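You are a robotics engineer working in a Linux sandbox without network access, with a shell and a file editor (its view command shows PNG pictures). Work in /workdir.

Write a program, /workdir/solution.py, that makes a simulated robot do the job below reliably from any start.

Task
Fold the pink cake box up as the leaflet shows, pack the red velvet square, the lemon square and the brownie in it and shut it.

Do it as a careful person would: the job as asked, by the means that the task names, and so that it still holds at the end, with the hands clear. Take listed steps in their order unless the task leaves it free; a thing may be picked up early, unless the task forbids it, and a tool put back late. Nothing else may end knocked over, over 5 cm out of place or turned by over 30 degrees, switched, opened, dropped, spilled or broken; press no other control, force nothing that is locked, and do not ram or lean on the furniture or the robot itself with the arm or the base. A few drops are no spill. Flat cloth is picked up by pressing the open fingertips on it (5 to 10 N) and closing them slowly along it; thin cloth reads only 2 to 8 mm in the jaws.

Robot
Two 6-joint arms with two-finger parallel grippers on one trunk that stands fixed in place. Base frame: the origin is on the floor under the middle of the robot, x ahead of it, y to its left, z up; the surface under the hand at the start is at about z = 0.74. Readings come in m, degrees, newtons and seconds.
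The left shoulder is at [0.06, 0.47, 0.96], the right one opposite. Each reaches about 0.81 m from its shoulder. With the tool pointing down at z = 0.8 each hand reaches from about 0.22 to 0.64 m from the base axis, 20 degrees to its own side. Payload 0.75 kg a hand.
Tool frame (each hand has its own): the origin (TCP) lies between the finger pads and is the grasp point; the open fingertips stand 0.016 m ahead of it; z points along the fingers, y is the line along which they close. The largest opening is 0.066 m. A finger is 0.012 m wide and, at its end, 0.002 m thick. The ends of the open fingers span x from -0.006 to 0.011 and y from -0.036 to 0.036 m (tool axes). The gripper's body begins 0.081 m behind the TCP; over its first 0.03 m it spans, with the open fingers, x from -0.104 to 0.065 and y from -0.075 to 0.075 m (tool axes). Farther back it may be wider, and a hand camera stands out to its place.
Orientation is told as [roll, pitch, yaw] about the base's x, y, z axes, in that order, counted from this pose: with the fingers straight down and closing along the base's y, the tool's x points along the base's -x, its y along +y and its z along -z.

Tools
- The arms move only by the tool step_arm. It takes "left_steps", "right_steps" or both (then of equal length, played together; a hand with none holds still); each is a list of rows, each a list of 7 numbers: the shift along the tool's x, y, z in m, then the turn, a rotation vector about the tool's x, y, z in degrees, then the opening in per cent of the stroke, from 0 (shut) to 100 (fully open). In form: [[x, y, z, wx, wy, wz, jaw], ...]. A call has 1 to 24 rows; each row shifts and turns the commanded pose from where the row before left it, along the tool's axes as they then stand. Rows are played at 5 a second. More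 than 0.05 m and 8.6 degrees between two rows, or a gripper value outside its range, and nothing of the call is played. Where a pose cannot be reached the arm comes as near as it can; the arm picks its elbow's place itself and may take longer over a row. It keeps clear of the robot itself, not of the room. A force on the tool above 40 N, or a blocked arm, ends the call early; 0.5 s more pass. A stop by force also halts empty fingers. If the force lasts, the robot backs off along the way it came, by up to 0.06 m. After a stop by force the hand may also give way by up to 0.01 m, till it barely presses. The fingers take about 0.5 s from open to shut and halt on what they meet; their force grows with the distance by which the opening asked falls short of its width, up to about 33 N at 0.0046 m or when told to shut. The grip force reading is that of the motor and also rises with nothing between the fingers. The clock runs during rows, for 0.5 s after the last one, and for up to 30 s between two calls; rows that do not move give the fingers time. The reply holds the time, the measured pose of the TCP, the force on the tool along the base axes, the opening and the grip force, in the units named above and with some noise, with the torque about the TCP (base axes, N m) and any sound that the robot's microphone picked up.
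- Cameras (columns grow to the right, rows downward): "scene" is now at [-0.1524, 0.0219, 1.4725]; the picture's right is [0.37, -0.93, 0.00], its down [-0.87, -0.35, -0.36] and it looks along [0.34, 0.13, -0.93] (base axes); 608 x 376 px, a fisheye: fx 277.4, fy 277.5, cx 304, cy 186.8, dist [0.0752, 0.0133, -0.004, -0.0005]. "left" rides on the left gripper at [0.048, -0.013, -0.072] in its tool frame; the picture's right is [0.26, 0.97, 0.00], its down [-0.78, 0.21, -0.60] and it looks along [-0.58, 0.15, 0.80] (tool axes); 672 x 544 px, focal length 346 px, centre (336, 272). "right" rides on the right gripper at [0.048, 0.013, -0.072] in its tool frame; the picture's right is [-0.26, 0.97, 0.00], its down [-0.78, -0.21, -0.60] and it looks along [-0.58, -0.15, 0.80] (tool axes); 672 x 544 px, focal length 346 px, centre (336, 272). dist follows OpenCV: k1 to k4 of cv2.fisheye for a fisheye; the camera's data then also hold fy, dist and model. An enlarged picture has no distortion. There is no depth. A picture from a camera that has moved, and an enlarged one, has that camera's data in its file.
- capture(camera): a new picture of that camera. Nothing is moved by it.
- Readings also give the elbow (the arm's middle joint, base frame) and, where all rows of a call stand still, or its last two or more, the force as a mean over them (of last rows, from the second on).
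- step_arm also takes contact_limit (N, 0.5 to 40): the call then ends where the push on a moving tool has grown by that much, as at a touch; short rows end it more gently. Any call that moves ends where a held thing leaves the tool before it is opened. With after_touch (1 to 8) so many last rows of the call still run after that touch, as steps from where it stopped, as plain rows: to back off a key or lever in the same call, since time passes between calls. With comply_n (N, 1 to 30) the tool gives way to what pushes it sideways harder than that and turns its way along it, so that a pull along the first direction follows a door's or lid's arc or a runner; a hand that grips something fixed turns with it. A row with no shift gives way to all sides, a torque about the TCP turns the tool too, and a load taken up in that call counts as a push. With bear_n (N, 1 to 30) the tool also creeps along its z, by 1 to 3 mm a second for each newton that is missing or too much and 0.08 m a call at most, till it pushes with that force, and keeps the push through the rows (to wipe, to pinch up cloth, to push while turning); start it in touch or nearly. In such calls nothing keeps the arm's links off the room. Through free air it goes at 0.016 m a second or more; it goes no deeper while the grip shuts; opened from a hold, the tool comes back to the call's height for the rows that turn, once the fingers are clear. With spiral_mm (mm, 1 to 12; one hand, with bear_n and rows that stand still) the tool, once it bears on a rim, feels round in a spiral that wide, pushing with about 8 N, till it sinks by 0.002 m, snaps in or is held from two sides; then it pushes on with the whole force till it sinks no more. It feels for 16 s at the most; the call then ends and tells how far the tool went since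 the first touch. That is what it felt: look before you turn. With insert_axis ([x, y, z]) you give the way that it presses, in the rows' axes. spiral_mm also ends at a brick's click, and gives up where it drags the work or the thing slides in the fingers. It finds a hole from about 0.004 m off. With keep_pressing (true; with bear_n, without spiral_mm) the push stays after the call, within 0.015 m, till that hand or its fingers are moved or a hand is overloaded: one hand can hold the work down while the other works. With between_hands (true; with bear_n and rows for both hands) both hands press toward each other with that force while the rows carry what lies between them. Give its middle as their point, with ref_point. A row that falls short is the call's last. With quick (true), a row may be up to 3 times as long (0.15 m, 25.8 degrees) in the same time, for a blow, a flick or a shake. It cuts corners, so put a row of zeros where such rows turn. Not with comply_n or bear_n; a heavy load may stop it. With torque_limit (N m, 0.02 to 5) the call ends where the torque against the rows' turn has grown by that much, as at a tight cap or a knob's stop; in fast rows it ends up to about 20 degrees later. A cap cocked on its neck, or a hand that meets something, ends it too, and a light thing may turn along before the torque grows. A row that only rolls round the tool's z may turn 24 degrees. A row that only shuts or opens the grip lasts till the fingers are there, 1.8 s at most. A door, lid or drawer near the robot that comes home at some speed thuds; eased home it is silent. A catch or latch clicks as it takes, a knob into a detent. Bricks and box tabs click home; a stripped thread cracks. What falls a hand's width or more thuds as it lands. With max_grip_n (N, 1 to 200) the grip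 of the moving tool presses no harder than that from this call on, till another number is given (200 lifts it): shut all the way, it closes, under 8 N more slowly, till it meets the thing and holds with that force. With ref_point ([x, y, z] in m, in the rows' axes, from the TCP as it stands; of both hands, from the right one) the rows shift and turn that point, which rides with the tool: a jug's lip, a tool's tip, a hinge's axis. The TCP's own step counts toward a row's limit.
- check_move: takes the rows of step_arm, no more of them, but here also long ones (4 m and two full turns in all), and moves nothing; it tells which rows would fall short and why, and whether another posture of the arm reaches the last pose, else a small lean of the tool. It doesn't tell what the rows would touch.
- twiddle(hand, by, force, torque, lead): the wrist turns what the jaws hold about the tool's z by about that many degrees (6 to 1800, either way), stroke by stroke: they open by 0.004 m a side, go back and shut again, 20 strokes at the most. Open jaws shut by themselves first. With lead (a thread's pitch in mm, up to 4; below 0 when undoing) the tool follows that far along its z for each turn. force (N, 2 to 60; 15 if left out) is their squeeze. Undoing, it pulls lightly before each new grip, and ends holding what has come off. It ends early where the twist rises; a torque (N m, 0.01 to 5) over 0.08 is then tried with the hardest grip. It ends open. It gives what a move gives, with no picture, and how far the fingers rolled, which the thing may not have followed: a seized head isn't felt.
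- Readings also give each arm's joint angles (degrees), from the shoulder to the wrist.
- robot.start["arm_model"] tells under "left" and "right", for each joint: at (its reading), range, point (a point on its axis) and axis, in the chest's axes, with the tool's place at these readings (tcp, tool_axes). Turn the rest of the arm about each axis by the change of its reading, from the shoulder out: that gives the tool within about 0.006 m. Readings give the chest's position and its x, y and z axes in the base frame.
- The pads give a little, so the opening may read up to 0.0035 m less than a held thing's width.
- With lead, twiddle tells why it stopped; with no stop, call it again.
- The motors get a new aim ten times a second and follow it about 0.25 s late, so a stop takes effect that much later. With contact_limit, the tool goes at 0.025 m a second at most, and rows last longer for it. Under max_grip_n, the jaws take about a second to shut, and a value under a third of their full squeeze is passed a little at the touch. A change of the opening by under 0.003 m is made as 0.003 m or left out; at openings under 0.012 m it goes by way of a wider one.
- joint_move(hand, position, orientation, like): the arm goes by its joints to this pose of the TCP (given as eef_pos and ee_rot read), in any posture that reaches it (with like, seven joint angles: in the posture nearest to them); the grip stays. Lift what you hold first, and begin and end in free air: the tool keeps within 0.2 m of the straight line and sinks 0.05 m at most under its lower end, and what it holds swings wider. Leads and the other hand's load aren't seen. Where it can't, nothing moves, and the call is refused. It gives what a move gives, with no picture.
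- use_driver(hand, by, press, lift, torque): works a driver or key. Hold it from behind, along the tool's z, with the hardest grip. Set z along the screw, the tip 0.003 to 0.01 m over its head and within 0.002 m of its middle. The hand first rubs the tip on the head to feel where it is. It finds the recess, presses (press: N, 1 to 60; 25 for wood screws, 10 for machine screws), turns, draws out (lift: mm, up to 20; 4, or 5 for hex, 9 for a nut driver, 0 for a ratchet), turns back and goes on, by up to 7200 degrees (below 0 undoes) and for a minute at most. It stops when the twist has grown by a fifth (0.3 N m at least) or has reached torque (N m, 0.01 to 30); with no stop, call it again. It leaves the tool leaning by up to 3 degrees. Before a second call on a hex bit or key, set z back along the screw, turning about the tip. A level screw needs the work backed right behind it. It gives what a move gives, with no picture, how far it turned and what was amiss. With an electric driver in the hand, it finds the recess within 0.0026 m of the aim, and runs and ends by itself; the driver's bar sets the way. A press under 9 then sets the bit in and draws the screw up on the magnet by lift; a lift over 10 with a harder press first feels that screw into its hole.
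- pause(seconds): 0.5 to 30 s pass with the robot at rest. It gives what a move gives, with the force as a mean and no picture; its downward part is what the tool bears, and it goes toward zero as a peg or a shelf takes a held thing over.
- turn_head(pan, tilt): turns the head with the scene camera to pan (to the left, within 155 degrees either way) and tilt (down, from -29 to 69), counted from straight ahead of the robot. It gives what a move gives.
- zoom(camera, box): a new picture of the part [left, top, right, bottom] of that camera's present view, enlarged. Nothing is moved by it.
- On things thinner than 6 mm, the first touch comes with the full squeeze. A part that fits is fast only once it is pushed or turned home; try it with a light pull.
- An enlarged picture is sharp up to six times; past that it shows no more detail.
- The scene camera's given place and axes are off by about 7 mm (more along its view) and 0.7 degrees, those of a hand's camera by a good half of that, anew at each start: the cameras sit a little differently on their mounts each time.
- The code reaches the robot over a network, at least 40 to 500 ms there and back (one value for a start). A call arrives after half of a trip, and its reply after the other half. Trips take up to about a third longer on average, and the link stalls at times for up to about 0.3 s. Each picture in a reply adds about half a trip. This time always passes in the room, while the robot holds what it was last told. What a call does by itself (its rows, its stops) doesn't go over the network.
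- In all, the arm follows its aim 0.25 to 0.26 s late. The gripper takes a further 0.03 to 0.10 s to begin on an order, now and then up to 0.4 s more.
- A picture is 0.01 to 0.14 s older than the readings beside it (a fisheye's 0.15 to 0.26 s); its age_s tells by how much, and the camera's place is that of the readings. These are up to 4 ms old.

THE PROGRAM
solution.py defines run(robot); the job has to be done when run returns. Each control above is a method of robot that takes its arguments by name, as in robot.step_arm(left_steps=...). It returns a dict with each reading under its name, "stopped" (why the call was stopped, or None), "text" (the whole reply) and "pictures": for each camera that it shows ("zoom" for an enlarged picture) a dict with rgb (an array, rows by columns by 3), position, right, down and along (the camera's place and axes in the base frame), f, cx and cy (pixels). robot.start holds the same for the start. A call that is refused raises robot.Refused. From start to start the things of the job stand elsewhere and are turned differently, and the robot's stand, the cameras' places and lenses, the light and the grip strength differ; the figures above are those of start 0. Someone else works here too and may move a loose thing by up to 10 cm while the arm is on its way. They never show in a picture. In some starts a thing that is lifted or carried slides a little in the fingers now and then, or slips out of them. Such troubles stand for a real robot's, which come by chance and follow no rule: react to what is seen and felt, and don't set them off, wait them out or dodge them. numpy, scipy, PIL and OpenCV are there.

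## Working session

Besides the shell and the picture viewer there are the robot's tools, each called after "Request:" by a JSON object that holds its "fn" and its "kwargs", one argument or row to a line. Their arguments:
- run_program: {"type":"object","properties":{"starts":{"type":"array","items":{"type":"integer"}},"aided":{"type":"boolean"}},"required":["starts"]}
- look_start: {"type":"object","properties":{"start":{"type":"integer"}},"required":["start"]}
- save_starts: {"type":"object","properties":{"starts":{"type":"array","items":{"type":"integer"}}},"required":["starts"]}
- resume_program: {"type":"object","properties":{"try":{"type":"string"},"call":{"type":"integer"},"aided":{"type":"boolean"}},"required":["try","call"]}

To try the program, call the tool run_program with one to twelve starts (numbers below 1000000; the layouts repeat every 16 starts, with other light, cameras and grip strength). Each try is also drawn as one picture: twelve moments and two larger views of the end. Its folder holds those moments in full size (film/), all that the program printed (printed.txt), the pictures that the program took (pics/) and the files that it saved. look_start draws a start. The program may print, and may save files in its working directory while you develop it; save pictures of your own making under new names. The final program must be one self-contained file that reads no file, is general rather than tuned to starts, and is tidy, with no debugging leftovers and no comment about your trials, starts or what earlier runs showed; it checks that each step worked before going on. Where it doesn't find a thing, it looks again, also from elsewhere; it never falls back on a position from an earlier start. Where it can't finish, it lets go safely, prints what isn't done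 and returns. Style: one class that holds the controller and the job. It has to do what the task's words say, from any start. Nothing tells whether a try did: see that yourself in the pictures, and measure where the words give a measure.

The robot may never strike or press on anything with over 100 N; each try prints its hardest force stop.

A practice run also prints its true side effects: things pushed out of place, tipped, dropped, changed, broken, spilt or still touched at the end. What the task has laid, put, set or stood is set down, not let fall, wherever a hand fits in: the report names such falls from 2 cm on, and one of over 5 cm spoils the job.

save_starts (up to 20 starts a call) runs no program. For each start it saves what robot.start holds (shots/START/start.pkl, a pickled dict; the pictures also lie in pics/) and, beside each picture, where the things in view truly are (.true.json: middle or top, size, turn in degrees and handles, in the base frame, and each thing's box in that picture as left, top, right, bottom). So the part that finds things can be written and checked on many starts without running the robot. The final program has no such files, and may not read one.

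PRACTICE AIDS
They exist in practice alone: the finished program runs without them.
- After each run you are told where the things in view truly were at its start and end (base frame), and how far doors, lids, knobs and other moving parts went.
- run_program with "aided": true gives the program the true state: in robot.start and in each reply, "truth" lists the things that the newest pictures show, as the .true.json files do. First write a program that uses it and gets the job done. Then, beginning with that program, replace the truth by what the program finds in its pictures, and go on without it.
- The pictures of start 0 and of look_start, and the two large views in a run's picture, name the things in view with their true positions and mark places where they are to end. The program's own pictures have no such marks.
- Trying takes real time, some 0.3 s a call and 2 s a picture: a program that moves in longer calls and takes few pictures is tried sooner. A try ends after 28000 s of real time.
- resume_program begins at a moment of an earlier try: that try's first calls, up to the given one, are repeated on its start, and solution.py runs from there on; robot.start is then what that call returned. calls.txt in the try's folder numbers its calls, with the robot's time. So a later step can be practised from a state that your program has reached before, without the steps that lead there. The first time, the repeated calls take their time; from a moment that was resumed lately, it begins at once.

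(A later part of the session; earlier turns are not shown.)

Request:
{"fn": "run_program", "kwargs": {
  "starts": [3,8,12,4,5,6,9,10],
  "aided": true
}}

```text
start 3: the program ran to its end; ended at 595 s after 282 calls; force stops 0; side effects: none; picture: runs/092_start3/film.png
truly, at the start (base frame, m): pink cake box middle [0.35, -0.027, 0.741], turned -76.0 degrees; red velvet square middle [0.345, 0.232, 0.755], turned 17.0 degrees; pink cake box inside top [0.354, -0.026, 0.743], turned -76.0 degrees; lemon square middle [0.465, 0.226, 0.754], turned -23.0 degrees; brownie middle [0.602, -0.301, 0.752], turned 108.0 degrees; pink cake box left back ear middle [0.39, 0.11, 0.741], turned to 0.0 degrees (shut 90.0, open 0.0); pink cake box left wall top middle [0.31, 0.138, 0.741], turned to -0.0 degrees (shut 90.0, open 0.0); pink cake box left lid wing middle [0.462, 0.121, 0.741], turned to 0.0 degrees (shut 90.0, open 0.0); pink cake box left inner wall middle [0.302, 0.168, 0.741], turned to -0.0 degrees (shut 90.0, open 0.0); pink cake box left outer wall middle [0.317, 0.106, 0.741], turned to -0.0 degrees (shut 90.0, open 0.0); pink cake box right front ear middle [0.31, -0.165, 0.741], turned to -0.0 degrees (shut 90.0, open 0.0); pink cake box right outer wall middle [0.383, -0.161, 0.741], turned to 0.0 degrees (shut 90.0, open 0.0); pink cake box right wall top middle [0.391, -0.192, 0.741], turned to -0.0 degrees (shut 90.0, open 0.0); pink cake box front wall middle [0.279, -0.045, 0.741], turned to 0.0 degrees (shut 90.0, open 0.0); pink cake box right inner wall middle [0.398, -0.223, 0.741], turned to -0.0 degrees (shut 90.0, open 0.0); pink cake box right back ear middle [0.449, -0.131, 0.741], turned to 0.0 degrees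 (shut 90.0, open 0.0)
truly, at the end (base frame, m): pink cake box middle [0.369, 0.005, 0.742], turned -88.0 degrees; red velvet square middle [0.604, 0.23, 0.755], turned 5.0 degrees; pink cake box inside top [0.373, 0.005, 0.743], turned -88.0 degrees; lemon square middle [0.546, 0.211, 0.754], turned -18.0 degrees; brownie middle [0.602, -0.301, 0.752], turned 108.0 degrees; push pop lid middle [0.43, 0.373, 0.754], turned -90.0 degrees; swirl-topped sponge middle [0.437, 0.472, 0.766], turned -90.0 degrees; butter cube middle [0.315, -0.533, 0.757], turned -85.0 degrees; pink cake box left inner wall middle [0.36, 0.206, 0.742], turned to -0.0 degrees (shut 90.0, open 0.0); push pop lid middle [0.52, 0.373, 0.754], turned -90.0 degrees; pink cake box right inner wall middle [0.377, -0.196, 0.742], turned to 0.0 degrees (shut 90.0, open 0.0); flat-topped sponge middle [0.437, 0.548, 0.761], turned -90.0 degrees; butter plate middle [0.315, -0.56, 0.744], turned -90.0 degrees; sponge board middle [0.475, 0.51, 0.744], turned -90.0 degrees; pink cake box left wall top middle [0.362, 0.175, 0.742], turned to 0.0 degrees (shut 90.0, open 0.0); creaming paddle middle [0.445, -0.56, 0.786], turned 0.0 degrees
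truly, parts that move: pink cake box left back ear turns from 90 (shut) to 0 (open) degrees: 0 at the start, 0 to 0.3 on the way, 0.3 at the end; pink cake box left wall top turns from 90 (shut) to 0 (open) degrees: -0 at the start, -0.1 to -0 on the way, 0 at the end; pink cake box left lid wing turns from 90 (shut) to 0 (open) degrees: 0 at the start, 0 to 0.1 on the way, 0.1 at the end; pink cake box left inner wall turns from 90 (shut) to 0 (open) degrees: -0 at the start, -0 to -0 on the way, -0 at the end; pink cake box left outer wall turns from 90 (shut) to 0 (open) degrees: -0 at the start, -0 to 0.6 on the way, 0.5 at the end; pink cake box right front ear turns from 90 (shut) to 0 (open) degrees: -0 at the start, -0 to 0.2 on the way, 0.1 at the end; pink cake box right outer wall turns from 90 (shut) to 0 (open) degrees: 0 at the start, 0 to 0.5 on the way, 0 at the end; pink cake box right wall top turns from 90 (shut) to 0 (open) degrees: -0 at the start, -0 to 0.1 on the way, -0 at the end
b [park_cake: the lemon square was not between the fingers] pacaL pacaR slbl prfr sqfr slbl prwi prwi slbl [roll_back: a path is out of reach] roba [roll_back: a path is out of reach] roba [roll_back: a path is out of reach] roba [roll_back: a path is out of reach] roba [roll_back: a path is out of reach] roba slbl [roll_back: a path is out of reach] roba [roll_back: a path is out of reach] roba NOT DONE: the back wall is not up 
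 end #282 sim 595s real 518s cpu 27s

start 8: the program ran to its end; ended at 1352 s after 579 calls; force stops 0; side effects: none; picture: runs/092_start8/film.png
truly, at the start (base frame, m): pink cake box middle [0.413, -0.035, 0.741], turned -80.0 degrees; red velvet square middle [0.308, 0.24, 0.755], turned 134.0 degrees; pink cake box inside top [0.417, -0.034, 0.743], turned -80.0 degrees; lemon square middle [0.501, 0.222, 0.754], turned 172.0 degrees; brownie middle [0.337, -0.419, 0.752], turned 106.0 degrees; pink cake box left wall top middle [0.382, 0.132, 0.741], turned to -0.0 degrees (shut 90.0, open 0.0); pink cake box left inner wall middle [0.376, 0.163, 0.741], turned to -0.0 degrees (shut 90.0, open 0.0); pink cake box left outer wall middle [0.388, 0.1, 0.741], turned to -0.0 degrees (shut 90.0, open 0.0); pink cake box left back ear middle [0.461, 0.1, 0.741], turned to 0.0 degrees (shut 90.0, open 0.0); pink cake box right front ear middle [0.365, -0.169, 0.741], turned to -0.0 degrees (shut 90.0, open 0.0); pink cake box left front ear middle [0.32, 0.074, 0.741], turned to -0.0 degrees (shut 90.0, open 0.0); pink cake box right outer wall middle [0.438, -0.17, 0.741], turned to -0.0 degrees (shut 90.0, open 0.0); pink cake box right wall top middle [0.444, -0.202, 0.741], turned to -0.0 degrees (shut 90.0, open 0.0); pink cake box right inner wall middle [0.45, -0.233, 0.741], turned to 0.0 degrees (shut 90.0, open 0.0); pink cake box left lid wing middle [0.533, 0.107, 0.741], turned to 0.0 degrees (shut 90.0, open 0.0); pink cake box front wall middle [0.341, -0.048, 0.741], turned to -0.0 degrees (shut 90.0, open 0.0)
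truly, at the end (base frame, m): pink cake box middle [0.36, -0.036, 0.741], turned -87.0 degrees; push pop lid middle [0.43, 0.373, 0.754], turned -90.0 degrees; swirl-topped sponge middle [0.437, 0.472, 0.766], turned -90.0 degrees; butter cube middle [0.315, -0.533, 0.757], turned -85.0 degrees; push pop lid middle [0.52, 0.373, 0.754], turned -90.0 degrees; butter plate middle [0.315, -0.56, 0.744], turned -90.0 degrees; flat-topped sponge middle [0.513, 0.472, 0.761], turned -90.0 degrees; flat-topped sponge middle [0.437, 0.548, 0.761], turned -90.0 degrees; creaming paddle middle [0.445, -0.56, 0.786], turned 0.0 degrees; butter cube middle [0.315, -0.587, 0.757], turned -94.0 degrees; sponge board middle [0.475, 0.51, 0.744], turned -90.0 degrees; pink cake box right wall top middle [0.367, -0.141, 0.8], turned to 83.5 degrees (shut 90.0, open 0.0); pink cake box right outer wall middle [0.367, -0.145, 0.771], turned to 89.5 degrees (shut 90.0, open 0.0); pink cake box right front ear middle [0.341, -0.143, 0.769], turned to 89.3 degrees (shut 90.0, open 0.0); pink cake box right inner wall middle [0.366, -0.137, 0.772], turned to 95.7 degrees (shut 90.0, open 0.0); pink cake box right lid wing middle [0.368, -0.129, 0.777], turned to 100.6 degrees (shut 90.0, open 0.0)
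truly, parts that move: pink cake box left wall top turns from 90 (shut) to 0 (open) degrees: -0 at the start, -1.5 to 105.1 on the way, 87.3 at the end; pink cake box left inner wall turns from 90 (shut) to 0 (open) degrees: -0 at the start, -0 to 113 on the way, 91.9 at the end; pink cake box left outer wall turns from 90 (shut) to 0 (open) degrees: -0 at the start, -0.1 to 90.6 on the way, 89.5 at the end; pink cake box left back ear turns from 90 (shut) to 0 (open) degrees: 0 at the start, -25.3 to 131.1 on the way, 89.3 at the end; pink cake box right front ear turns from 90 (shut) to 0 (open) degrees: -0 at the start, -2.1 to 125.9 on the way, 89.3 at the end; pink cake box left front ear turns from 90 (shut) to 0 (open) degrees: -0 at the start, -0 to 142.3 on the way, 89.3 at the end; pink cake box right outer wall turns from 90 (shut) to 0 (open) degrees: -0 at the start, -0.1 to 90.6 on the way, 89.5 at the end; pink cake box right wall top turns from 90 (shut) to 0 (open) degrees: -0 at the start, -1.5 to 105 on the way, 83.5 at the end
b pacaL pacaR slbl prfr slbl sqfr prwi slbl prwi slbl [roll_back: a path is out of reach] roba [roll_back: a path is out of reach] roba slbl [roll_back: a path is out of reach] roba roba slbl foeaL foeaR prsiR slbl lisiR rosiR* prsiL lisiL rosiL* shbo stfr fofl shbo fowi pacaL pacaB spca pacaR tuwi shli [side view: lid 89 flap 90 (91.5)] prli [side view: lid 90 flap 88 (91.5)] end #579 sim 1351s real 1183s cpu 51s

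start 12: the program ran to its end; ended at 898 s after 389 calls; force stops 0; side effects: cake box left side is still touched; cake box left inner is still touched; cake box front is still touched; picture: runs/092_start12/film.png
truly, at the start (base frame, m): pink cake box middle [0.322, -0.063, 0.741], turned -51.0 degrees; red velvet square middle [0.284, 0.225, 0.755], turned 105.0 degrees; pink cake box inside top [0.326, -0.061, 0.743], turned -51.0 degrees; lemon square middle [0.474, 0.258, 0.754], turned -20.0 degrees; brownie middle [0.246, -0.279, 0.752], turned -2.0 degrees; pink cake box right front ear middle [0.345, -0.204, 0.741], turned to -0.0 degrees (shut 90.0, open 0.0); pink cake box front wall middle [0.266, -0.109, 0.741], turned to -0.0 degrees (shut 90.0, open 0.0); pink cake box right outer wall middle [0.409, -0.17, 0.741], turned to -0.0 degrees (shut 90.0, open 0.0); pink cake box left back ear middle [0.299, 0.078, 0.741], turned to 0.0 degrees (shut 90.0, open 0.0); pink cake box left outer wall middle [0.236, 0.043, 0.741], turned to -0.0 degrees (shut 90.0, open 0.0); pink cake box left wall top middle [0.215, 0.068, 0.741], turned to -0.0 degrees (shut 90.0, open 0.0); pink cake box right wall top middle [0.43, -0.195, 0.741], turned to -0.0 degrees (shut 90.0, open 0.0); pink cake box left inner wall middle [0.195, 0.093, 0.741], turned to -0.0 degrees (shut 90.0, open 0.0); pink cake box left lid wing middle [0.359, 0.119, 0.741], turned to 0.0 degrees (shut 90.0, open 0.0); pink cake box right back ear middle [0.456, -0.114, 0.741], turned to 0.0 degrees (shut 90.0, open 0.0); pink cake box back wall middle [0.379, -0.017, 0.741], turned to -0.0 degrees (shut 90.0, open 0.0)
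truly, at the end (base frame, m): pink cake box middle [0.299, 0.273, 0.874], turned -99.0 degrees; red velvet square middle [0.6, 0.227, 0.755], turned 96.0 degrees; brownie middle [0.33, -0.339, 0.752], turned -5.0 degrees; pink cake box left outer wall middle [0.336, 0.372, 0.913], turned to 89.6 degrees (shut 90.0, open 0.0); pink cake box left inner wall middle [0.339, 0.36, 0.915], turned to 124.4 degrees (shut 90.0, open 0.0); pink cake box left front ear middle [0.31, 0.366, 0.947], turned to 89.1 degrees (shut 90.0, open 0.0); pink cake box left back ear middle [0.364, 0.369, 0.886], turned to 89.2 degrees (shut 90.0, open 0.0); pink cake box front wall middle [0.277, 0.265, 0.934], turned to 56.9 degrees (shut 90.0, open 0.0); pink cake box left lid wing middle [0.439, 0.369, 0.892], turned to 1.1 degrees (shut 90.0, open 0.0); pink cake box back wall middle [0.356, 0.269, 0.85], turned to 66.4 degrees (shut 90.0, open 0.0); pink cake box lid middle [0.423, 0.255, 0.87], turned to -0.7 degrees (shut 90.0, open 0.0); push pop lid middle [0.38, 0.423, 0.754], turned -90.0 degrees; butter cube middle [0.265, -0.483, 0.757], turned -85.0 degrees; pink cake box tuck flap middle [0.486, 0.242, 0.89], turned to 0.1 degrees (shut 90.0, open 0.0); pink cake box right inner wall middle [0.306, 0.167, 0.875], turned to 93.8 degrees (shut 90.0, open 0.0); creaming paddle middle [0.395, -0.51, 0.786], turned 0.0 degrees
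truly, parts that move: pink cake box right front ear turns from 90 (shut) to 0 (open) degrees: -0 at the start, -0.5 to 133.4 on the way, 88.7 at the end; pink cake box front wall turns from 90 (shut) to 0 (open) degrees: -0 at the start, -0 to 121.5 on the way, 56.9 at the end; pink cake box right outer wall turns from 90 (shut) to 0 (open) degrees: -0 at the start, -0.1 to 90.6 on the way, 89 at the end; pink cake box left back ear turns from 90 (shut) to 0 (open) degrees: 0 at the start, -22.4 to 133.5 on the way, 89.2 at the end; pink cake box left outer wall turns from 90 (shut) to 0 (open) degrees: -0 at the start, -0.1 to 90.7 on the way, 89.6 at the end; pink cake box left wall top turns from 90 (shut) to 0 (open) degrees: -0 at the start, -1.5 to 60.2 on the way, 43.1 at the end; pink cake box right wall top turns from 90 (shut) to 0 (open) degrees: -0 at the start, -0.6 to 105.3 on the way, 85.5 at the end; pink cake box left inner wall turns from 90 (shut) to 0 (open) degrees: -0 at the start, -0 to 143.1 on the way, 124.4 at the end
b pacaL pacaB pacaR slbl slbl prfr sqfr slbl prwi slbl prwi slbl roba slbl foeaL foeaR prsiR lisiR rosiR* prsiL lisiL lisiL rosiL rosiL NOT DONE: the box does not look as it should 
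 end #389 sim 893s real 821s cpu 36s

start 4: the program ran to its end; ended at 1354 s after 605 calls; force stops 0; side effects: none; picture: runs/092_start4/film.png
truly, at the start (base frame, m): pink cake box middle [0.344, -0.013, 0.741], turned -74.0 degrees; red velvet square middle [0.379, 0.278, 0.755], turned -54.0 degrees; pink cake box inside top [0.348, -0.012, 0.743], turned -74.0 degrees; lemon square middle [0.47, 0.243, 0.754], turned -130.0 degrees; brownie middle [0.396, -0.29, 0.752], turned 150.0 degrees; pink cake box left lid wing middle [0.449, 0.141, 0.741], turned to 0.0 degrees (shut 90.0, open 0.0); pink cake box left back ear middle [0.377, 0.126, 0.741], turned to 0.0 degrees (shut 90.0, open 0.0); pink cake box left inner wall middle [0.287, 0.18, 0.741], turned to -0.0 degrees (shut 90.0, open 0.0); pink cake box right front ear middle [0.31, -0.152, 0.741], turned to -0.0 degrees (shut 90.0, open 0.0); pink cake box left wall top middle [0.296, 0.15, 0.741], turned to -0.0 degrees (shut 90.0, open 0.0); pink cake box front wall middle [0.274, -0.033, 0.741], turned to -0.0 degrees (shut 90.0, open 0.0); pink cake box left outer wall middle [0.305, 0.119, 0.741], turned to -0.0 degrees (shut 90.0, open 0.0); pink cake box right outer wall middle [0.383, -0.145, 0.741], turned to -0.0 degrees (shut 90.0, open 0.0); push pop lid middle [0.43, 0.473, 0.754], turned -90.0 degrees; pink cake box right wall top middle [0.392, -0.176, 0.741], turned to -0.0 degrees (shut 90.0, open 0.0); pink cake box right inner wall middle [0.401, -0.206, 0.741], turned to -0.0 degrees (shut 90.0, open 0.0)
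truly, at the end (base frame, m): pink cake box middle [0.368, -0.032, 0.741], turned -87.0 degrees; butter cube middle [0.315, -0.433, 0.757], turned -85.0 degrees; butter plate middle [0.315, -0.46, 0.744], turned -90.0 degrees; butter cube middle [0.315, -0.487, 0.757], turned -94.0 degrees; creaming paddle middle [0.445, -0.46, 0.786], turned 0.0 degrees; push pop lid middle [0.43, 0.473, 0.754], turned -90.0 degrees; push pop lid middle [0.52, 0.473, 0.754], turned -90.0 degrees; pink cake box right wall top middle [0.374, -0.137, 0.8], turned to 82.0 degrees (shut 90.0, open 0.0); swirl-topped sponge middle [0.437, 0.572, 0.766], turned -90.0 degrees; pink cake box right front ear middle [0.348, -0.139, 0.769], turned to 89.3 degrees (shut 90.0, open 0.0); pink cake box right outer wall middle [0.374, -0.14, 0.771], turned to 89.6 degrees (shut 90.0, open 0.0); pink cake box right inner wall middle [0.374, -0.133, 0.772], turned to 97.2 degrees (shut 90.0, open 0.0); pink cake box right lid wing middle [0.375, -0.125, 0.777], turned to 100.8 degrees (shut 90.0, open 0.0); pink cake box left wall top middle [0.362, 0.073, 0.8], turned to 86.2 degrees (shut 90.0, open 0.0); round creaming tub middle [0.46, -0.63, 0.782], turned -90.0 degrees; creaming tub lid middle [0.595, -0.465, 0.757], turned -90.0 degrees
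truly, parts that move: pink cake box left lid wing turns from 90 (shut) to 0 (open) degrees: 0 at the start, 0 to 172 on the way, 100 at the end; pink cake box left back ear turns from 90 (shut) to 0 (open) degrees: 0 at the start, -18.3 to 132.9 on the way, 89.3 at the end; pink cake box left inner wall turns from 90 (shut) to 0 (open) degrees: -0 at the start, -0 to 114.6 on the way, 93 at the end; pink cake box right front ear turns from 90 (shut) to 0 (open) degrees: -0 at the start, -0.3 to 125.5 on the way, 89.3 at the end; pink cake box left wall top turns from 90 (shut) to 0 (open) degrees: -0 at the start, -1.6 to 104.2 on the way, 86.2 at the end; pink cake box front wall turns from 90 (shut) to 0 (open) degrees: -0 at the start, -0 to 122.1 on the way, 90.6 at the end; pink cake box left outer wall turns from 90 (shut) to 0 (open) degrees: -0 at the start, -0.1 to 90.6 on the way, 89.5 at the end; pink cake box right outer wall turns from 90 (shut) to 0 (open) degrees: -0 at the start, -0.1 to 90.6 on the way, 89.6 at the end
b [park_cake: the lemon square was not between the fingers] pacaL pacaB [park_cake: the red velvet square slipped out] pacaR pacaL slbl prfr slbl sqfr slbl prwi prwi slbl roba slbl foeaL foeaR prsiR prsiR slbl lisiR rosiR* prsiL lisiL rosiL* stfr fofl fowi shbo pacaL pacaB spca pacaR tuwi shli [side view: lid 89 flap 90 (91.5)] prli [side view: lid 89 flap 90 (91.5)] end #605 sim 1353s real 1195s cpu 47s

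start 5: the program ran to its end; ended at 1262 s after 591 calls; force stops 0; side effects: none; picture: runs/092_start5/film.png
truly, at the start (base frame, m): pink cake box middle [0.335, 0.01, 0.741], turned -100.0 degrees; red velvet square middle [0.286, 0.252, 0.755], turned 4.0 degrees; pink cake box inside top [0.339, 0.009, 0.743], turned -100.0 degrees; lemon square middle [0.524, 0.233, 0.754], turned 53.0 degrees; brownie middle [0.48, -0.317, 0.752], turned -157.0 degrees; pink cake box left inner wall middle [0.37, 0.208, 0.741], turned to -0.0 degrees (shut 90.0, open 0.0); pink cake box right outer wall middle [0.312, -0.126, 0.741], turned to -0.0 degrees (shut 90.0, open 0.0); pink cake box left wall top middle [0.364, 0.177, 0.741], turned to -0.0 degrees (shut 90.0, open 0.0); pink cake box right wall top middle [0.306, -0.157, 0.741], turned to -0.0 degrees (shut 90.0, open 0.0); pink cake box right back ear middle [0.384, -0.124, 0.741], turned to 0.0 degrees (shut 90.0, open 0.0); pink cake box right inner wall middle [0.301, -0.188, 0.741], turned to 0.0 degrees (shut 90.0, open 0.0); pink cake box left outer wall middle [0.359, 0.145, 0.741], turned to -0.0 degrees (shut 90.0, open 0.0); pink cake box right front ear middle [0.244, -0.1, 0.741], turned to -0.0 degrees (shut 90.0, open 0.0); pink cake box left back ear middle [0.427, 0.12, 0.741], turned to 0.0 degrees (shut 90.0, open 0.0); pink cake box right lid wing middle [0.457, -0.131, 0.741], turned to 0.0 degrees (shut 90.0, open 0.0); pink cake box left lid wing middle [0.497, 0.101, 0.741], turned to 0.0 degrees (shut 90.0, open 0.0)
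truly, at the end (base frame, m): pink cake box middle [0.369, -0.007, 0.741], turned -91.0 degrees; butter cube middle [0.315, -0.433, 0.757], turned -85.0 degrees; butter plate middle [0.315, -0.46, 0.744], turned -90.0 degrees; butter cube middle [0.315, -0.487, 0.757], turned -94.0 degrees; creaming paddle middle [0.445, -0.46, 0.786], turned 0.0 degrees; push pop lid middle [0.43, 0.473, 0.754], turned -90.0 degrees; swirl-topped sponge middle [0.437, 0.572, 0.766], turned -90.0 degrees; pink cake box right wall top middle [0.367, -0.112, 0.8], turned to 82.5 degrees (shut 90.0, open 0.0); pink cake box right outer wall middle [0.367, -0.116, 0.771], turned to 89.6 degrees (shut 90.0, open 0.0); pink cake box left wall top middle [0.37, 0.098, 0.8], turned to 85.8 degrees (shut 90.0, open 0.0); pink cake box right front ear middle [0.342, -0.112, 0.769], turned to 89.3 degrees (shut 90.0, open 0.0); pink cake box right inner wall middle [0.367, -0.109, 0.772], turned to 96.8 degrees (shut 90.0, open 0.0); pink cake box left outer wall middle [0.37, 0.101, 0.771], turned to 89.5 degrees (shut 90.0, open 0.0); pink cake box right lid wing middle [0.369, -0.101, 0.777], turned to 100.2 degrees (shut 90.0, open 0.0); pink cake box left front ear middle [0.345, 0.098, 0.769], turned to 89.3 degrees (shut 90.0, open 0.0); pink cake box left inner wall middle [0.37, 0.094, 0.772], turned to 93.4 degrees (shut 90.0, open 0.0)
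truly, parts that move: pink cake box left inner wall turns from 90 (shut) to 0 (open) degrees: -0 at the start, -0 to 115.4 on the way, 93.4 at the end; pink cake box right outer wall turns from 90 (shut) to 0 (open) degrees: -0 at the start, -0.1 to 90.6 on the way, 89.6 at the end; pink cake box left wall top turns from 90 (shut) to 0 (open) degrees: -0 at the start, -1.5 to 104.7 on the way, 85.8 at the end; pink cake box right wall top turns from 90 (shut) to 0 (open) degrees: -0 at the start, -1.5 to 104.4 on the way, 82.5 at the end; pink cake box right back ear turns from 90 (shut) to 0 (open) degrees: 0 at the start, -21 to 134.5 on the way, 89.3 at the end; pink cake box right inner wall turns from 90 (shut) to 0 (open) degrees: 0 at the start, 0 to 116.9 on the way, 96.8 at the end; pink cake box left outer wall turns from 90 (shut) to 0 (open) degrees: -0 at the start, -0.1 to 90.6 on the way, 89.5 at the end; pink cake box right front ear turns from 90 (shut) to 0 (open) degrees: -0 at the start, -0 to 142.6 on the way, 89.3 at the end
b pacaL pacaB pacaR slbl prfr sqfr slbl prwi slbl prwi slbl roba slbl foeaL foeaR prsiR prsiR slbl lisiR rosiR* prsiL lisiL rosiL* shbo stfr fofl fowi shbo pacaL [pack_cake: the brownie was not between the fingers] pacaB pacaB spca pacaR tuwi shli [side view: lid 90 flap 87 (91.5)] prli [side view: lid 89 flap 90 (91.5)] end #591 sim 1261s real 1115s cpu 49s

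start 6: the program ran to its end; ended at 1236 s after 556 calls; force stops 0; side effects: none; picture: runs/092_start6/film.png
truly, at the start (base frame, m): pink cake box middle [0.334, -0.056, 0.741], turned -74.0 degrees; red velvet square middle [0.399, 0.254, 0.755], turned -17.0 degrees; pink cake box inside top [0.338, -0.055, 0.743], turned -74.0 degrees; lemon square middle [0.297, 0.242, 0.754], turned 77.0 degrees; brownie middle [0.281, -0.306, 0.752], turned -174.0 degrees; pink cake box left back ear middle [0.368, 0.083, 0.741], turned to 0.0 degrees (shut 90.0, open 0.0); pink cake box left inner wall middle [0.277, 0.137, 0.741], turned to -0.0 degrees (shut 90.0, open 0.0); pink cake box left lid wing middle [0.439, 0.098, 0.741], turned to 0.0 degrees (shut 90.0, open 0.0); pink cake box left wall top middle [0.286, 0.107, 0.741], turned to -0.0 degrees (shut 90.0, open 0.0); pink cake box left outer wall middle [0.295, 0.076, 0.741], turned to -0.0 degrees (shut 90.0, open 0.0); pink cake box right front ear middle [0.301, -0.195, 0.741], turned to -0.0 degrees (shut 90.0, open 0.0); pink cake box right outer wall middle [0.373, -0.188, 0.741], turned to -0.0 degrees (shut 90.0, open 0.0); pink cake box right wall top middle [0.382, -0.219, 0.741], turned to -0.0 degrees (shut 90.0, open 0.0); pink cake box front wall middle [0.264, -0.077, 0.741], turned to -0.0 degrees (shut 90.0, open 0.0); pink cake box right back ear middle [0.438, -0.155, 0.741], turned to 0.0 degrees (shut 90.0, open 0.0); pink cake box right inner wall middle [0.391, -0.249, 0.741], turned to 0.0 degrees (shut 90.0, open 0.0)
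truly, at the end (base frame, m): pink cake box middle [0.362, 0.016, 0.741], turned -92.0 degrees; push pop lid middle [0.38, 0.423, 0.754], turned -90.0 degrees; butter cube middle [0.265, -0.483, 0.757], turned -85.0 degrees; creaming paddle middle [0.395, -0.51, 0.786], turned 0.0 degrees; push pop lid middle [0.47, 0.423, 0.754], turned -90.0 degrees; butter plate middle [0.265, -0.51, 0.744], turned -90.0 degrees; swirl-topped sponge middle [0.387, 0.522, 0.766], turned -90.0 degrees; butter cube middle [0.265, -0.537, 0.757], turned -94.0 degrees; flat-topped sponge middle [0.463, 0.522, 0.761], turned -90.0 degrees; sponge board middle [0.425, 0.56, 0.744], turned -90.0 degrees; pink cake box left wall top middle [0.366, 0.121, 0.8], turned to 84.2 degrees (shut 90.0, open 0.0); flat-topped sponge middle [0.387, 0.598, 0.761], turned -90.0 degrees; pink cake box left outer wall middle [0.366, 0.124, 0.771], turned to 89.5 degrees (shut 90.0, open 0.0); pink cake box left front ear middle [0.341, 0.122, 0.769], turned to 89.3 degrees (shut 90.0, open 0.0); pink cake box left inner wall middle [0.366, 0.117, 0.772], turned to 95.1 degrees (shut 90.0, open 0.0); pink cake box left lid wing middle [0.368, 0.109, 0.777], turned to 100.5 degrees (shut 90.0, open 0.0)
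truly, parts that move: pink cake box left back ear turns from 90 (shut) to 0 (open) degrees: 0 at the start, -23.6 to 125.7 on the way, 89.3 at the end; pink cake box left inner wall turns from 90 (shut) to 0 (open) degrees: -0 at the start, -0 to 112 on the way, 95.1 at the end; pink cake box left lid wing turns from 90 (shut) to 0 (open) degrees: 0 at the start, 0 to 172 on the way, 100.5 at the end; pink cake box left wall top turns from 90 (shut) to 0 (open) degrees: -0 at the start, -1.6 to 103.7 on the way, 84.2 at the end; pink cake box left outer wall turns from 90 (shut) to 0 (open) degrees: -0 at the start, -0.1 to 90.6 on the way, 89.5 at the end; pink cake box right front ear turns from 90 (shut) to 0 (open) degrees: -0 at the start, -1.5 to 126.5 on the way, 89.3 at the end; pink cake box right outer wall turns from 90 (shut) to 0 (open) degrees: -0 at the start, -0.1 to 90.5 on the way, 89.5 at the end; pink cake box right wall top turns from 90 (shut) to 0 (open) degrees: -0 at the start, -1.4 to 103.2 on the way, 87.1 at the end
b pacaL pacaB pacaR slbl prfr sqfr slbl prwi slbl prwi slbl roba slbl foeaL foeaR prsiR prsiR slbl lisiR rosiR* prsiL lisiL rosiL* stfr fofl fowi shbo pacaL pacaB spca pacaR tuwi shli [side view: lid 89 flap 90 (91.5)] prli [side view: lid 90 flap 90 (91.5)] end #556 sim 1236s real 1072s cpu 48s

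start 9: the program ran to its end; ended at 632 s after 326 calls; force stops 0; side effects: none; picture: runs/092_start9/film.png
truly, at the start (base frame, m): pink cake box middle [0.342, 0.0, 0.741], turned -70.0 degrees; red velvet square middle [0.431, 0.288, 0.755], turned -36.0 degrees; pink cake box inside top [0.346, 0.001, 0.743], turned -70.0 degrees; lemon square middle [0.355, 0.249, 0.754], turned 86.0 degrees; brownie middle [0.306, -0.29, 0.752], turned -101.0 degrees; pink cake box right wall top middle [0.401, -0.16, 0.741], turned to -0.0 degrees (shut 90.0, open 0.0); pink cake box right outer wall middle [0.39, -0.13, 0.741], turned to -0.0 degrees (shut 90.0, open 0.0); pink cake box right inner wall middle [0.412, -0.189, 0.741], turned to -0.0 degrees (shut 90.0, open 0.0); pink cake box right front ear middle [0.318, -0.141, 0.741], turned to -0.0 degrees (shut 90.0, open 0.0); pink cake box right back ear middle [0.452, -0.092, 0.741], turned to 0.0 degrees (shut 90.0, open 0.0); pink cake box left lid wing middle [0.437, 0.16, 0.741], turned to 0.0 degrees (shut 90.0, open 0.0); pink cake box left back ear middle [0.366, 0.14, 0.741], turned to 0.0 degrees (shut 90.0, open 0.0); pink cake box right lid wing middle [0.518, -0.061, 0.741], turned to 0.0 degrees (shut 90.0, open 0.0); pink cake box front wall middle [0.274, -0.026, 0.741], turned to -0.0 degrees (shut 90.0, open 0.0); pink cake box back wall middle [0.411, 0.025, 0.741], turned to -0.0 degrees (shut 90.0, open 0.0); pink cake box left inner wall middle [0.273, 0.188, 0.741], turned to -0.0 degrees (shut 90.0, open 0.0)
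truly, at the end (base frame, m): pink cake box middle [0.372, -0.005, 0.742], turned -90.0 degrees; red velvet square middle [0.431, 0.333, 0.755], turned -85.0 degrees; pink cake box inside top [0.376, -0.005, 0.743], turned -90.0 degrees; lemon square middle [0.353, 0.334, 0.754], turned 96.0 degrees; brownie middle [0.332, -0.338, 0.752], turned -6.0 degrees; butter cube middle [0.315, -0.433, 0.757], turned -85.0 degrees; butter plate middle [0.315, -0.46, 0.744], turned -90.0 degrees; butter cube middle [0.315, -0.487, 0.757], turned -94.0 degrees; creaming paddle middle [0.445, -0.46, 0.786], turned 0.0 degrees; push pop lid middle [0.43, 0.473, 0.754], turned -90.0 degrees; pink cake box right inner wall middle [0.373, -0.207, 0.742], turned to 0.0 degrees (shut 90.0, open 0.0); pink cake box left inner wall middle [0.371, 0.196, 0.742], turned to -0.0 degrees (shut 90.0, open 0.0); pink cake box right wall top middle [0.373, -0.175, 0.742], turned to -0.0 degrees (shut 90.0, open 0.0); pink cake box left wall top middle [0.371, 0.164, 0.742], turned to -0.0 degrees (shut 90.0, open 0.0); swirl-topped sponge middle [0.437, 0.572, 0.766], turned -90.0 degrees; pink cake box right front ear middle [0.317, -0.13, 0.766], turned to 0.0 degrees (shut 90.0, open 0.0)
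truly, parts that move: pink cake box right wall top turns from 90 (shut) to 0 (open) degrees: -0 at the start, -0.1 to -0 on the way, -0 at the end; pink cake box right outer wall turns from 90 (shut) to 0 (open) degrees: -0 at the start, -0 to 0.3 on the way, 0 at the end; pink cake box right inner wall turns from 90 (shut) to 0 (open) degrees: -0 at the start, -0 to -0 on the way, 0 at the end; pink cake box right front ear turns from 90 (shut) to 0 (open) degrees: -0 at the start, -0 to -0 on the way, 0 at the end; pink cake box right back ear turns from 90 (shut) to 0 (open) degrees: 0 at the start, 0 to 0.1 on the way, 0 at the end; pink cake box left lid wing turns from 90 (shut) to 0 (open) degrees: 0 at the start, 0 to 0.1 on the way, 0 at the end; pink cake box left back ear turns from 90 (shut) to 0 (open) degrees: 0 at the start, 0 to 0.2 on the way, 0.2 at the end; pink cake box right lid wing turns from 90 (shut) to 0 (open) degrees: 0 at the start, 0 to 40.8 on the way, 18.6 at the end
b pacaL pacaB pacaR slbl prfr sqfr slbl prwi prwi slbl [roll_back: a path is out of reach] roba [roll_back: a path is out of reach] roba [roll_back: a path is out of reach] roba [roll_back: a path is out of reach] roba [roll_back: a path is out of reach] roba [roll_back: a path is out of reach] roba slbl [roll_back: a path is out of reach] roba NOT DONE: the back wall is not up 
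 end #326 sim 631s real 540s cpu 24s

start 10: the program ran to its end; ended at 1122 s after 486 calls; force stops 0; side effects: none; picture: runs/092_start10/film.png
truly, at the start (base frame, m): pink cake box middle [0.303, 0.033, 0.741], turned -88.0 degrees; red velvet square middle [0.379, 0.292, 0.755], turned -137.0 degrees; pink cake box inside top [0.307, 0.033, 0.743], turned -88.0 degrees; lemon square middle [0.563, 0.298, 0.754], turned 59.0 degrees; brownie middle [0.319, -0.297, 0.752], turned 73.0 degrees; pink cake box right outer wall middle [0.308, -0.104, 0.741], turned to -0.0 degrees (shut 90.0, open 0.0); pink cake box right back ear middle [0.379, -0.088, 0.741], turned to 0.0 degrees (shut 90.0, open 0.0); pink cake box right wall top middle [0.309, -0.137, 0.741], turned to -0.0 degrees (shut 90.0, open 0.0); pink cake box right inner wall middle [0.31, -0.168, 0.741], turned to 0.0 degrees (shut 90.0, open 0.0); pink cake box right front ear middle [0.236, -0.093, 0.741], turned to -0.0 degrees (shut 90.0, open 0.0); pink cake box right lid wing middle [0.451, -0.08, 0.741], turned to 0.0 degrees (shut 90.0, open 0.0); pink cake box left back ear middle [0.371, 0.159, 0.741], turned to 0.0 degrees (shut 90.0, open 0.0); pink cake box back wall middle [0.376, 0.036, 0.741], turned to -0.0 degrees (shut 90.0, open 0.0); pink cake box left lid wing middle [0.443, 0.156, 0.741], turned to 0.0 degrees (shut 90.0, open 0.0); pink cake box left inner wall middle [0.297, 0.234, 0.741], turned to 0.0 degrees (shut 90.0, open 0.0); pink cake box left wall top middle [0.298, 0.203, 0.741], turned to -0.0 degrees (shut 90.0, open 0.0)
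truly, at the end (base frame, m): pink cake box middle [0.358, -0.034, 0.741], turned -86.0 degrees; butter cube middle [0.315, -0.433, 0.757], turned -85.0 degrees; butter plate middle [0.315, -0.46, 0.744], turned -90.0 degrees; butter cube middle [0.315, -0.487, 0.757], turned -94.0 degrees; creaming paddle middle [0.445, -0.46, 0.786], turned 0.0 degrees; push pop lid middle [0.43, 0.473, 0.754], turned -90.0 degrees; pink cake box right wall top middle [0.365, -0.139, 0.8], turned to 84.1 degrees (shut 90.0, open 0.0); swirl-topped sponge middle [0.437, 0.572, 0.766], turned -90.0 degrees; pink cake box right front ear middle [0.34, -0.141, 0.769], turned to 89.3 degrees (shut 90.0, open 0.0); pink cake box right outer wall middle [0.365, -0.142, 0.771], turned to 89.5 degrees (shut 90.0, open 0.0); pink cake box right inner wall middle [0.365, -0.135, 0.772], turned to 95.2 degrees (shut 90.0, open 0.0); pink cake box right lid wing middle [0.366, -0.127, 0.777], turned to 100.5 degrees (shut 90.0, open 0.0); pink cake box left wall top middle [0.35, 0.071, 0.8], turned to 83.6 degrees (shut 90.0, open 0.0); creaming tub lid middle [0.595, -0.465, 0.757], turned -90.0 degrees; round creaming tub middle [0.46, -0.63, 0.782], turned -90.0 degrees; sponge board middle [0.475, 0.61, 0.744], turned -90.0 degrees
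truly, parts that move: pink cake box right outer wall turns from 90 (shut) to 0 (open) degrees: -0 at the start, -0.1 to 90.6 on the way, 89.5 at the end; pink cake box right back ear turns from 90 (shut) to 0 (open) degrees: 0 at the start, -21.9 to 133.4 on the way, 89.3 at the end; pink cake box right wall top turns from 90 (shut) to 0 (open) degrees: -0 at the start, -1.4 to 105.8 on the way, 84.1 at the end; pink cake box right inner wall turns from 90 (shut) to 0 (open) degrees: 0 at the start, 0 to 112 on the way, 95.2 at the end; pink cake box right front ear turns from 90 (shut) to 0 (open) degrees: -0 at the start, -0 to 128.5 on the way, 89.3 at the end; pink cake box right lid wing turns from 90 (shut) to 0 (open) degrees: 0 at the start, -15.1 to 172 on the way, 100.5 at the end; pink cake box left back ear turns from 90 (shut) to 0 (open) degrees: 0 at the start, -21.9 to 129.7 on the way, 89.3 at the end; pink cake box back wall turns from 90 (shut) to 0 (open) degrees: -0 at the start, -0 to 96.3 on the way, 84 at the end
b pacaB pacaR slbl prfr sqfr slbl prwi prwi slbl roba foeaL foeaR prsiR slbl lisiR rosiR* prsiL lisiL rosiL* shbo stfr fofl shbo fowi shbo pacaL pacaB spca pacaR tuwi shli [side view: lid 90 flap 90 (91.5)] prli [side view: lid 89 flap 90 (91.5)] end #486 sim 1121s real 1027s cpu 42s
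```

```bash
cd /workdir && ls runs | tail -20 && wc -l src/*.py
```

```text
082_start2
083_start2
084_start2
085_start2
086_start2
087_start2
090_start2
091_start0
091_start12
091_start13
091_start3
091_start8
092_start10
092_start12
092_start3
092_start4
092_start5
092_start6
092_start8
092_start9
  376 src/p1_head.py
  269 src/p2_arm.py
  254 src/p3_eyes.py
  407 src/p4_fold.py
  202 src/p5_cakes.py
  155 src/p6_job.py
 1663 total
```

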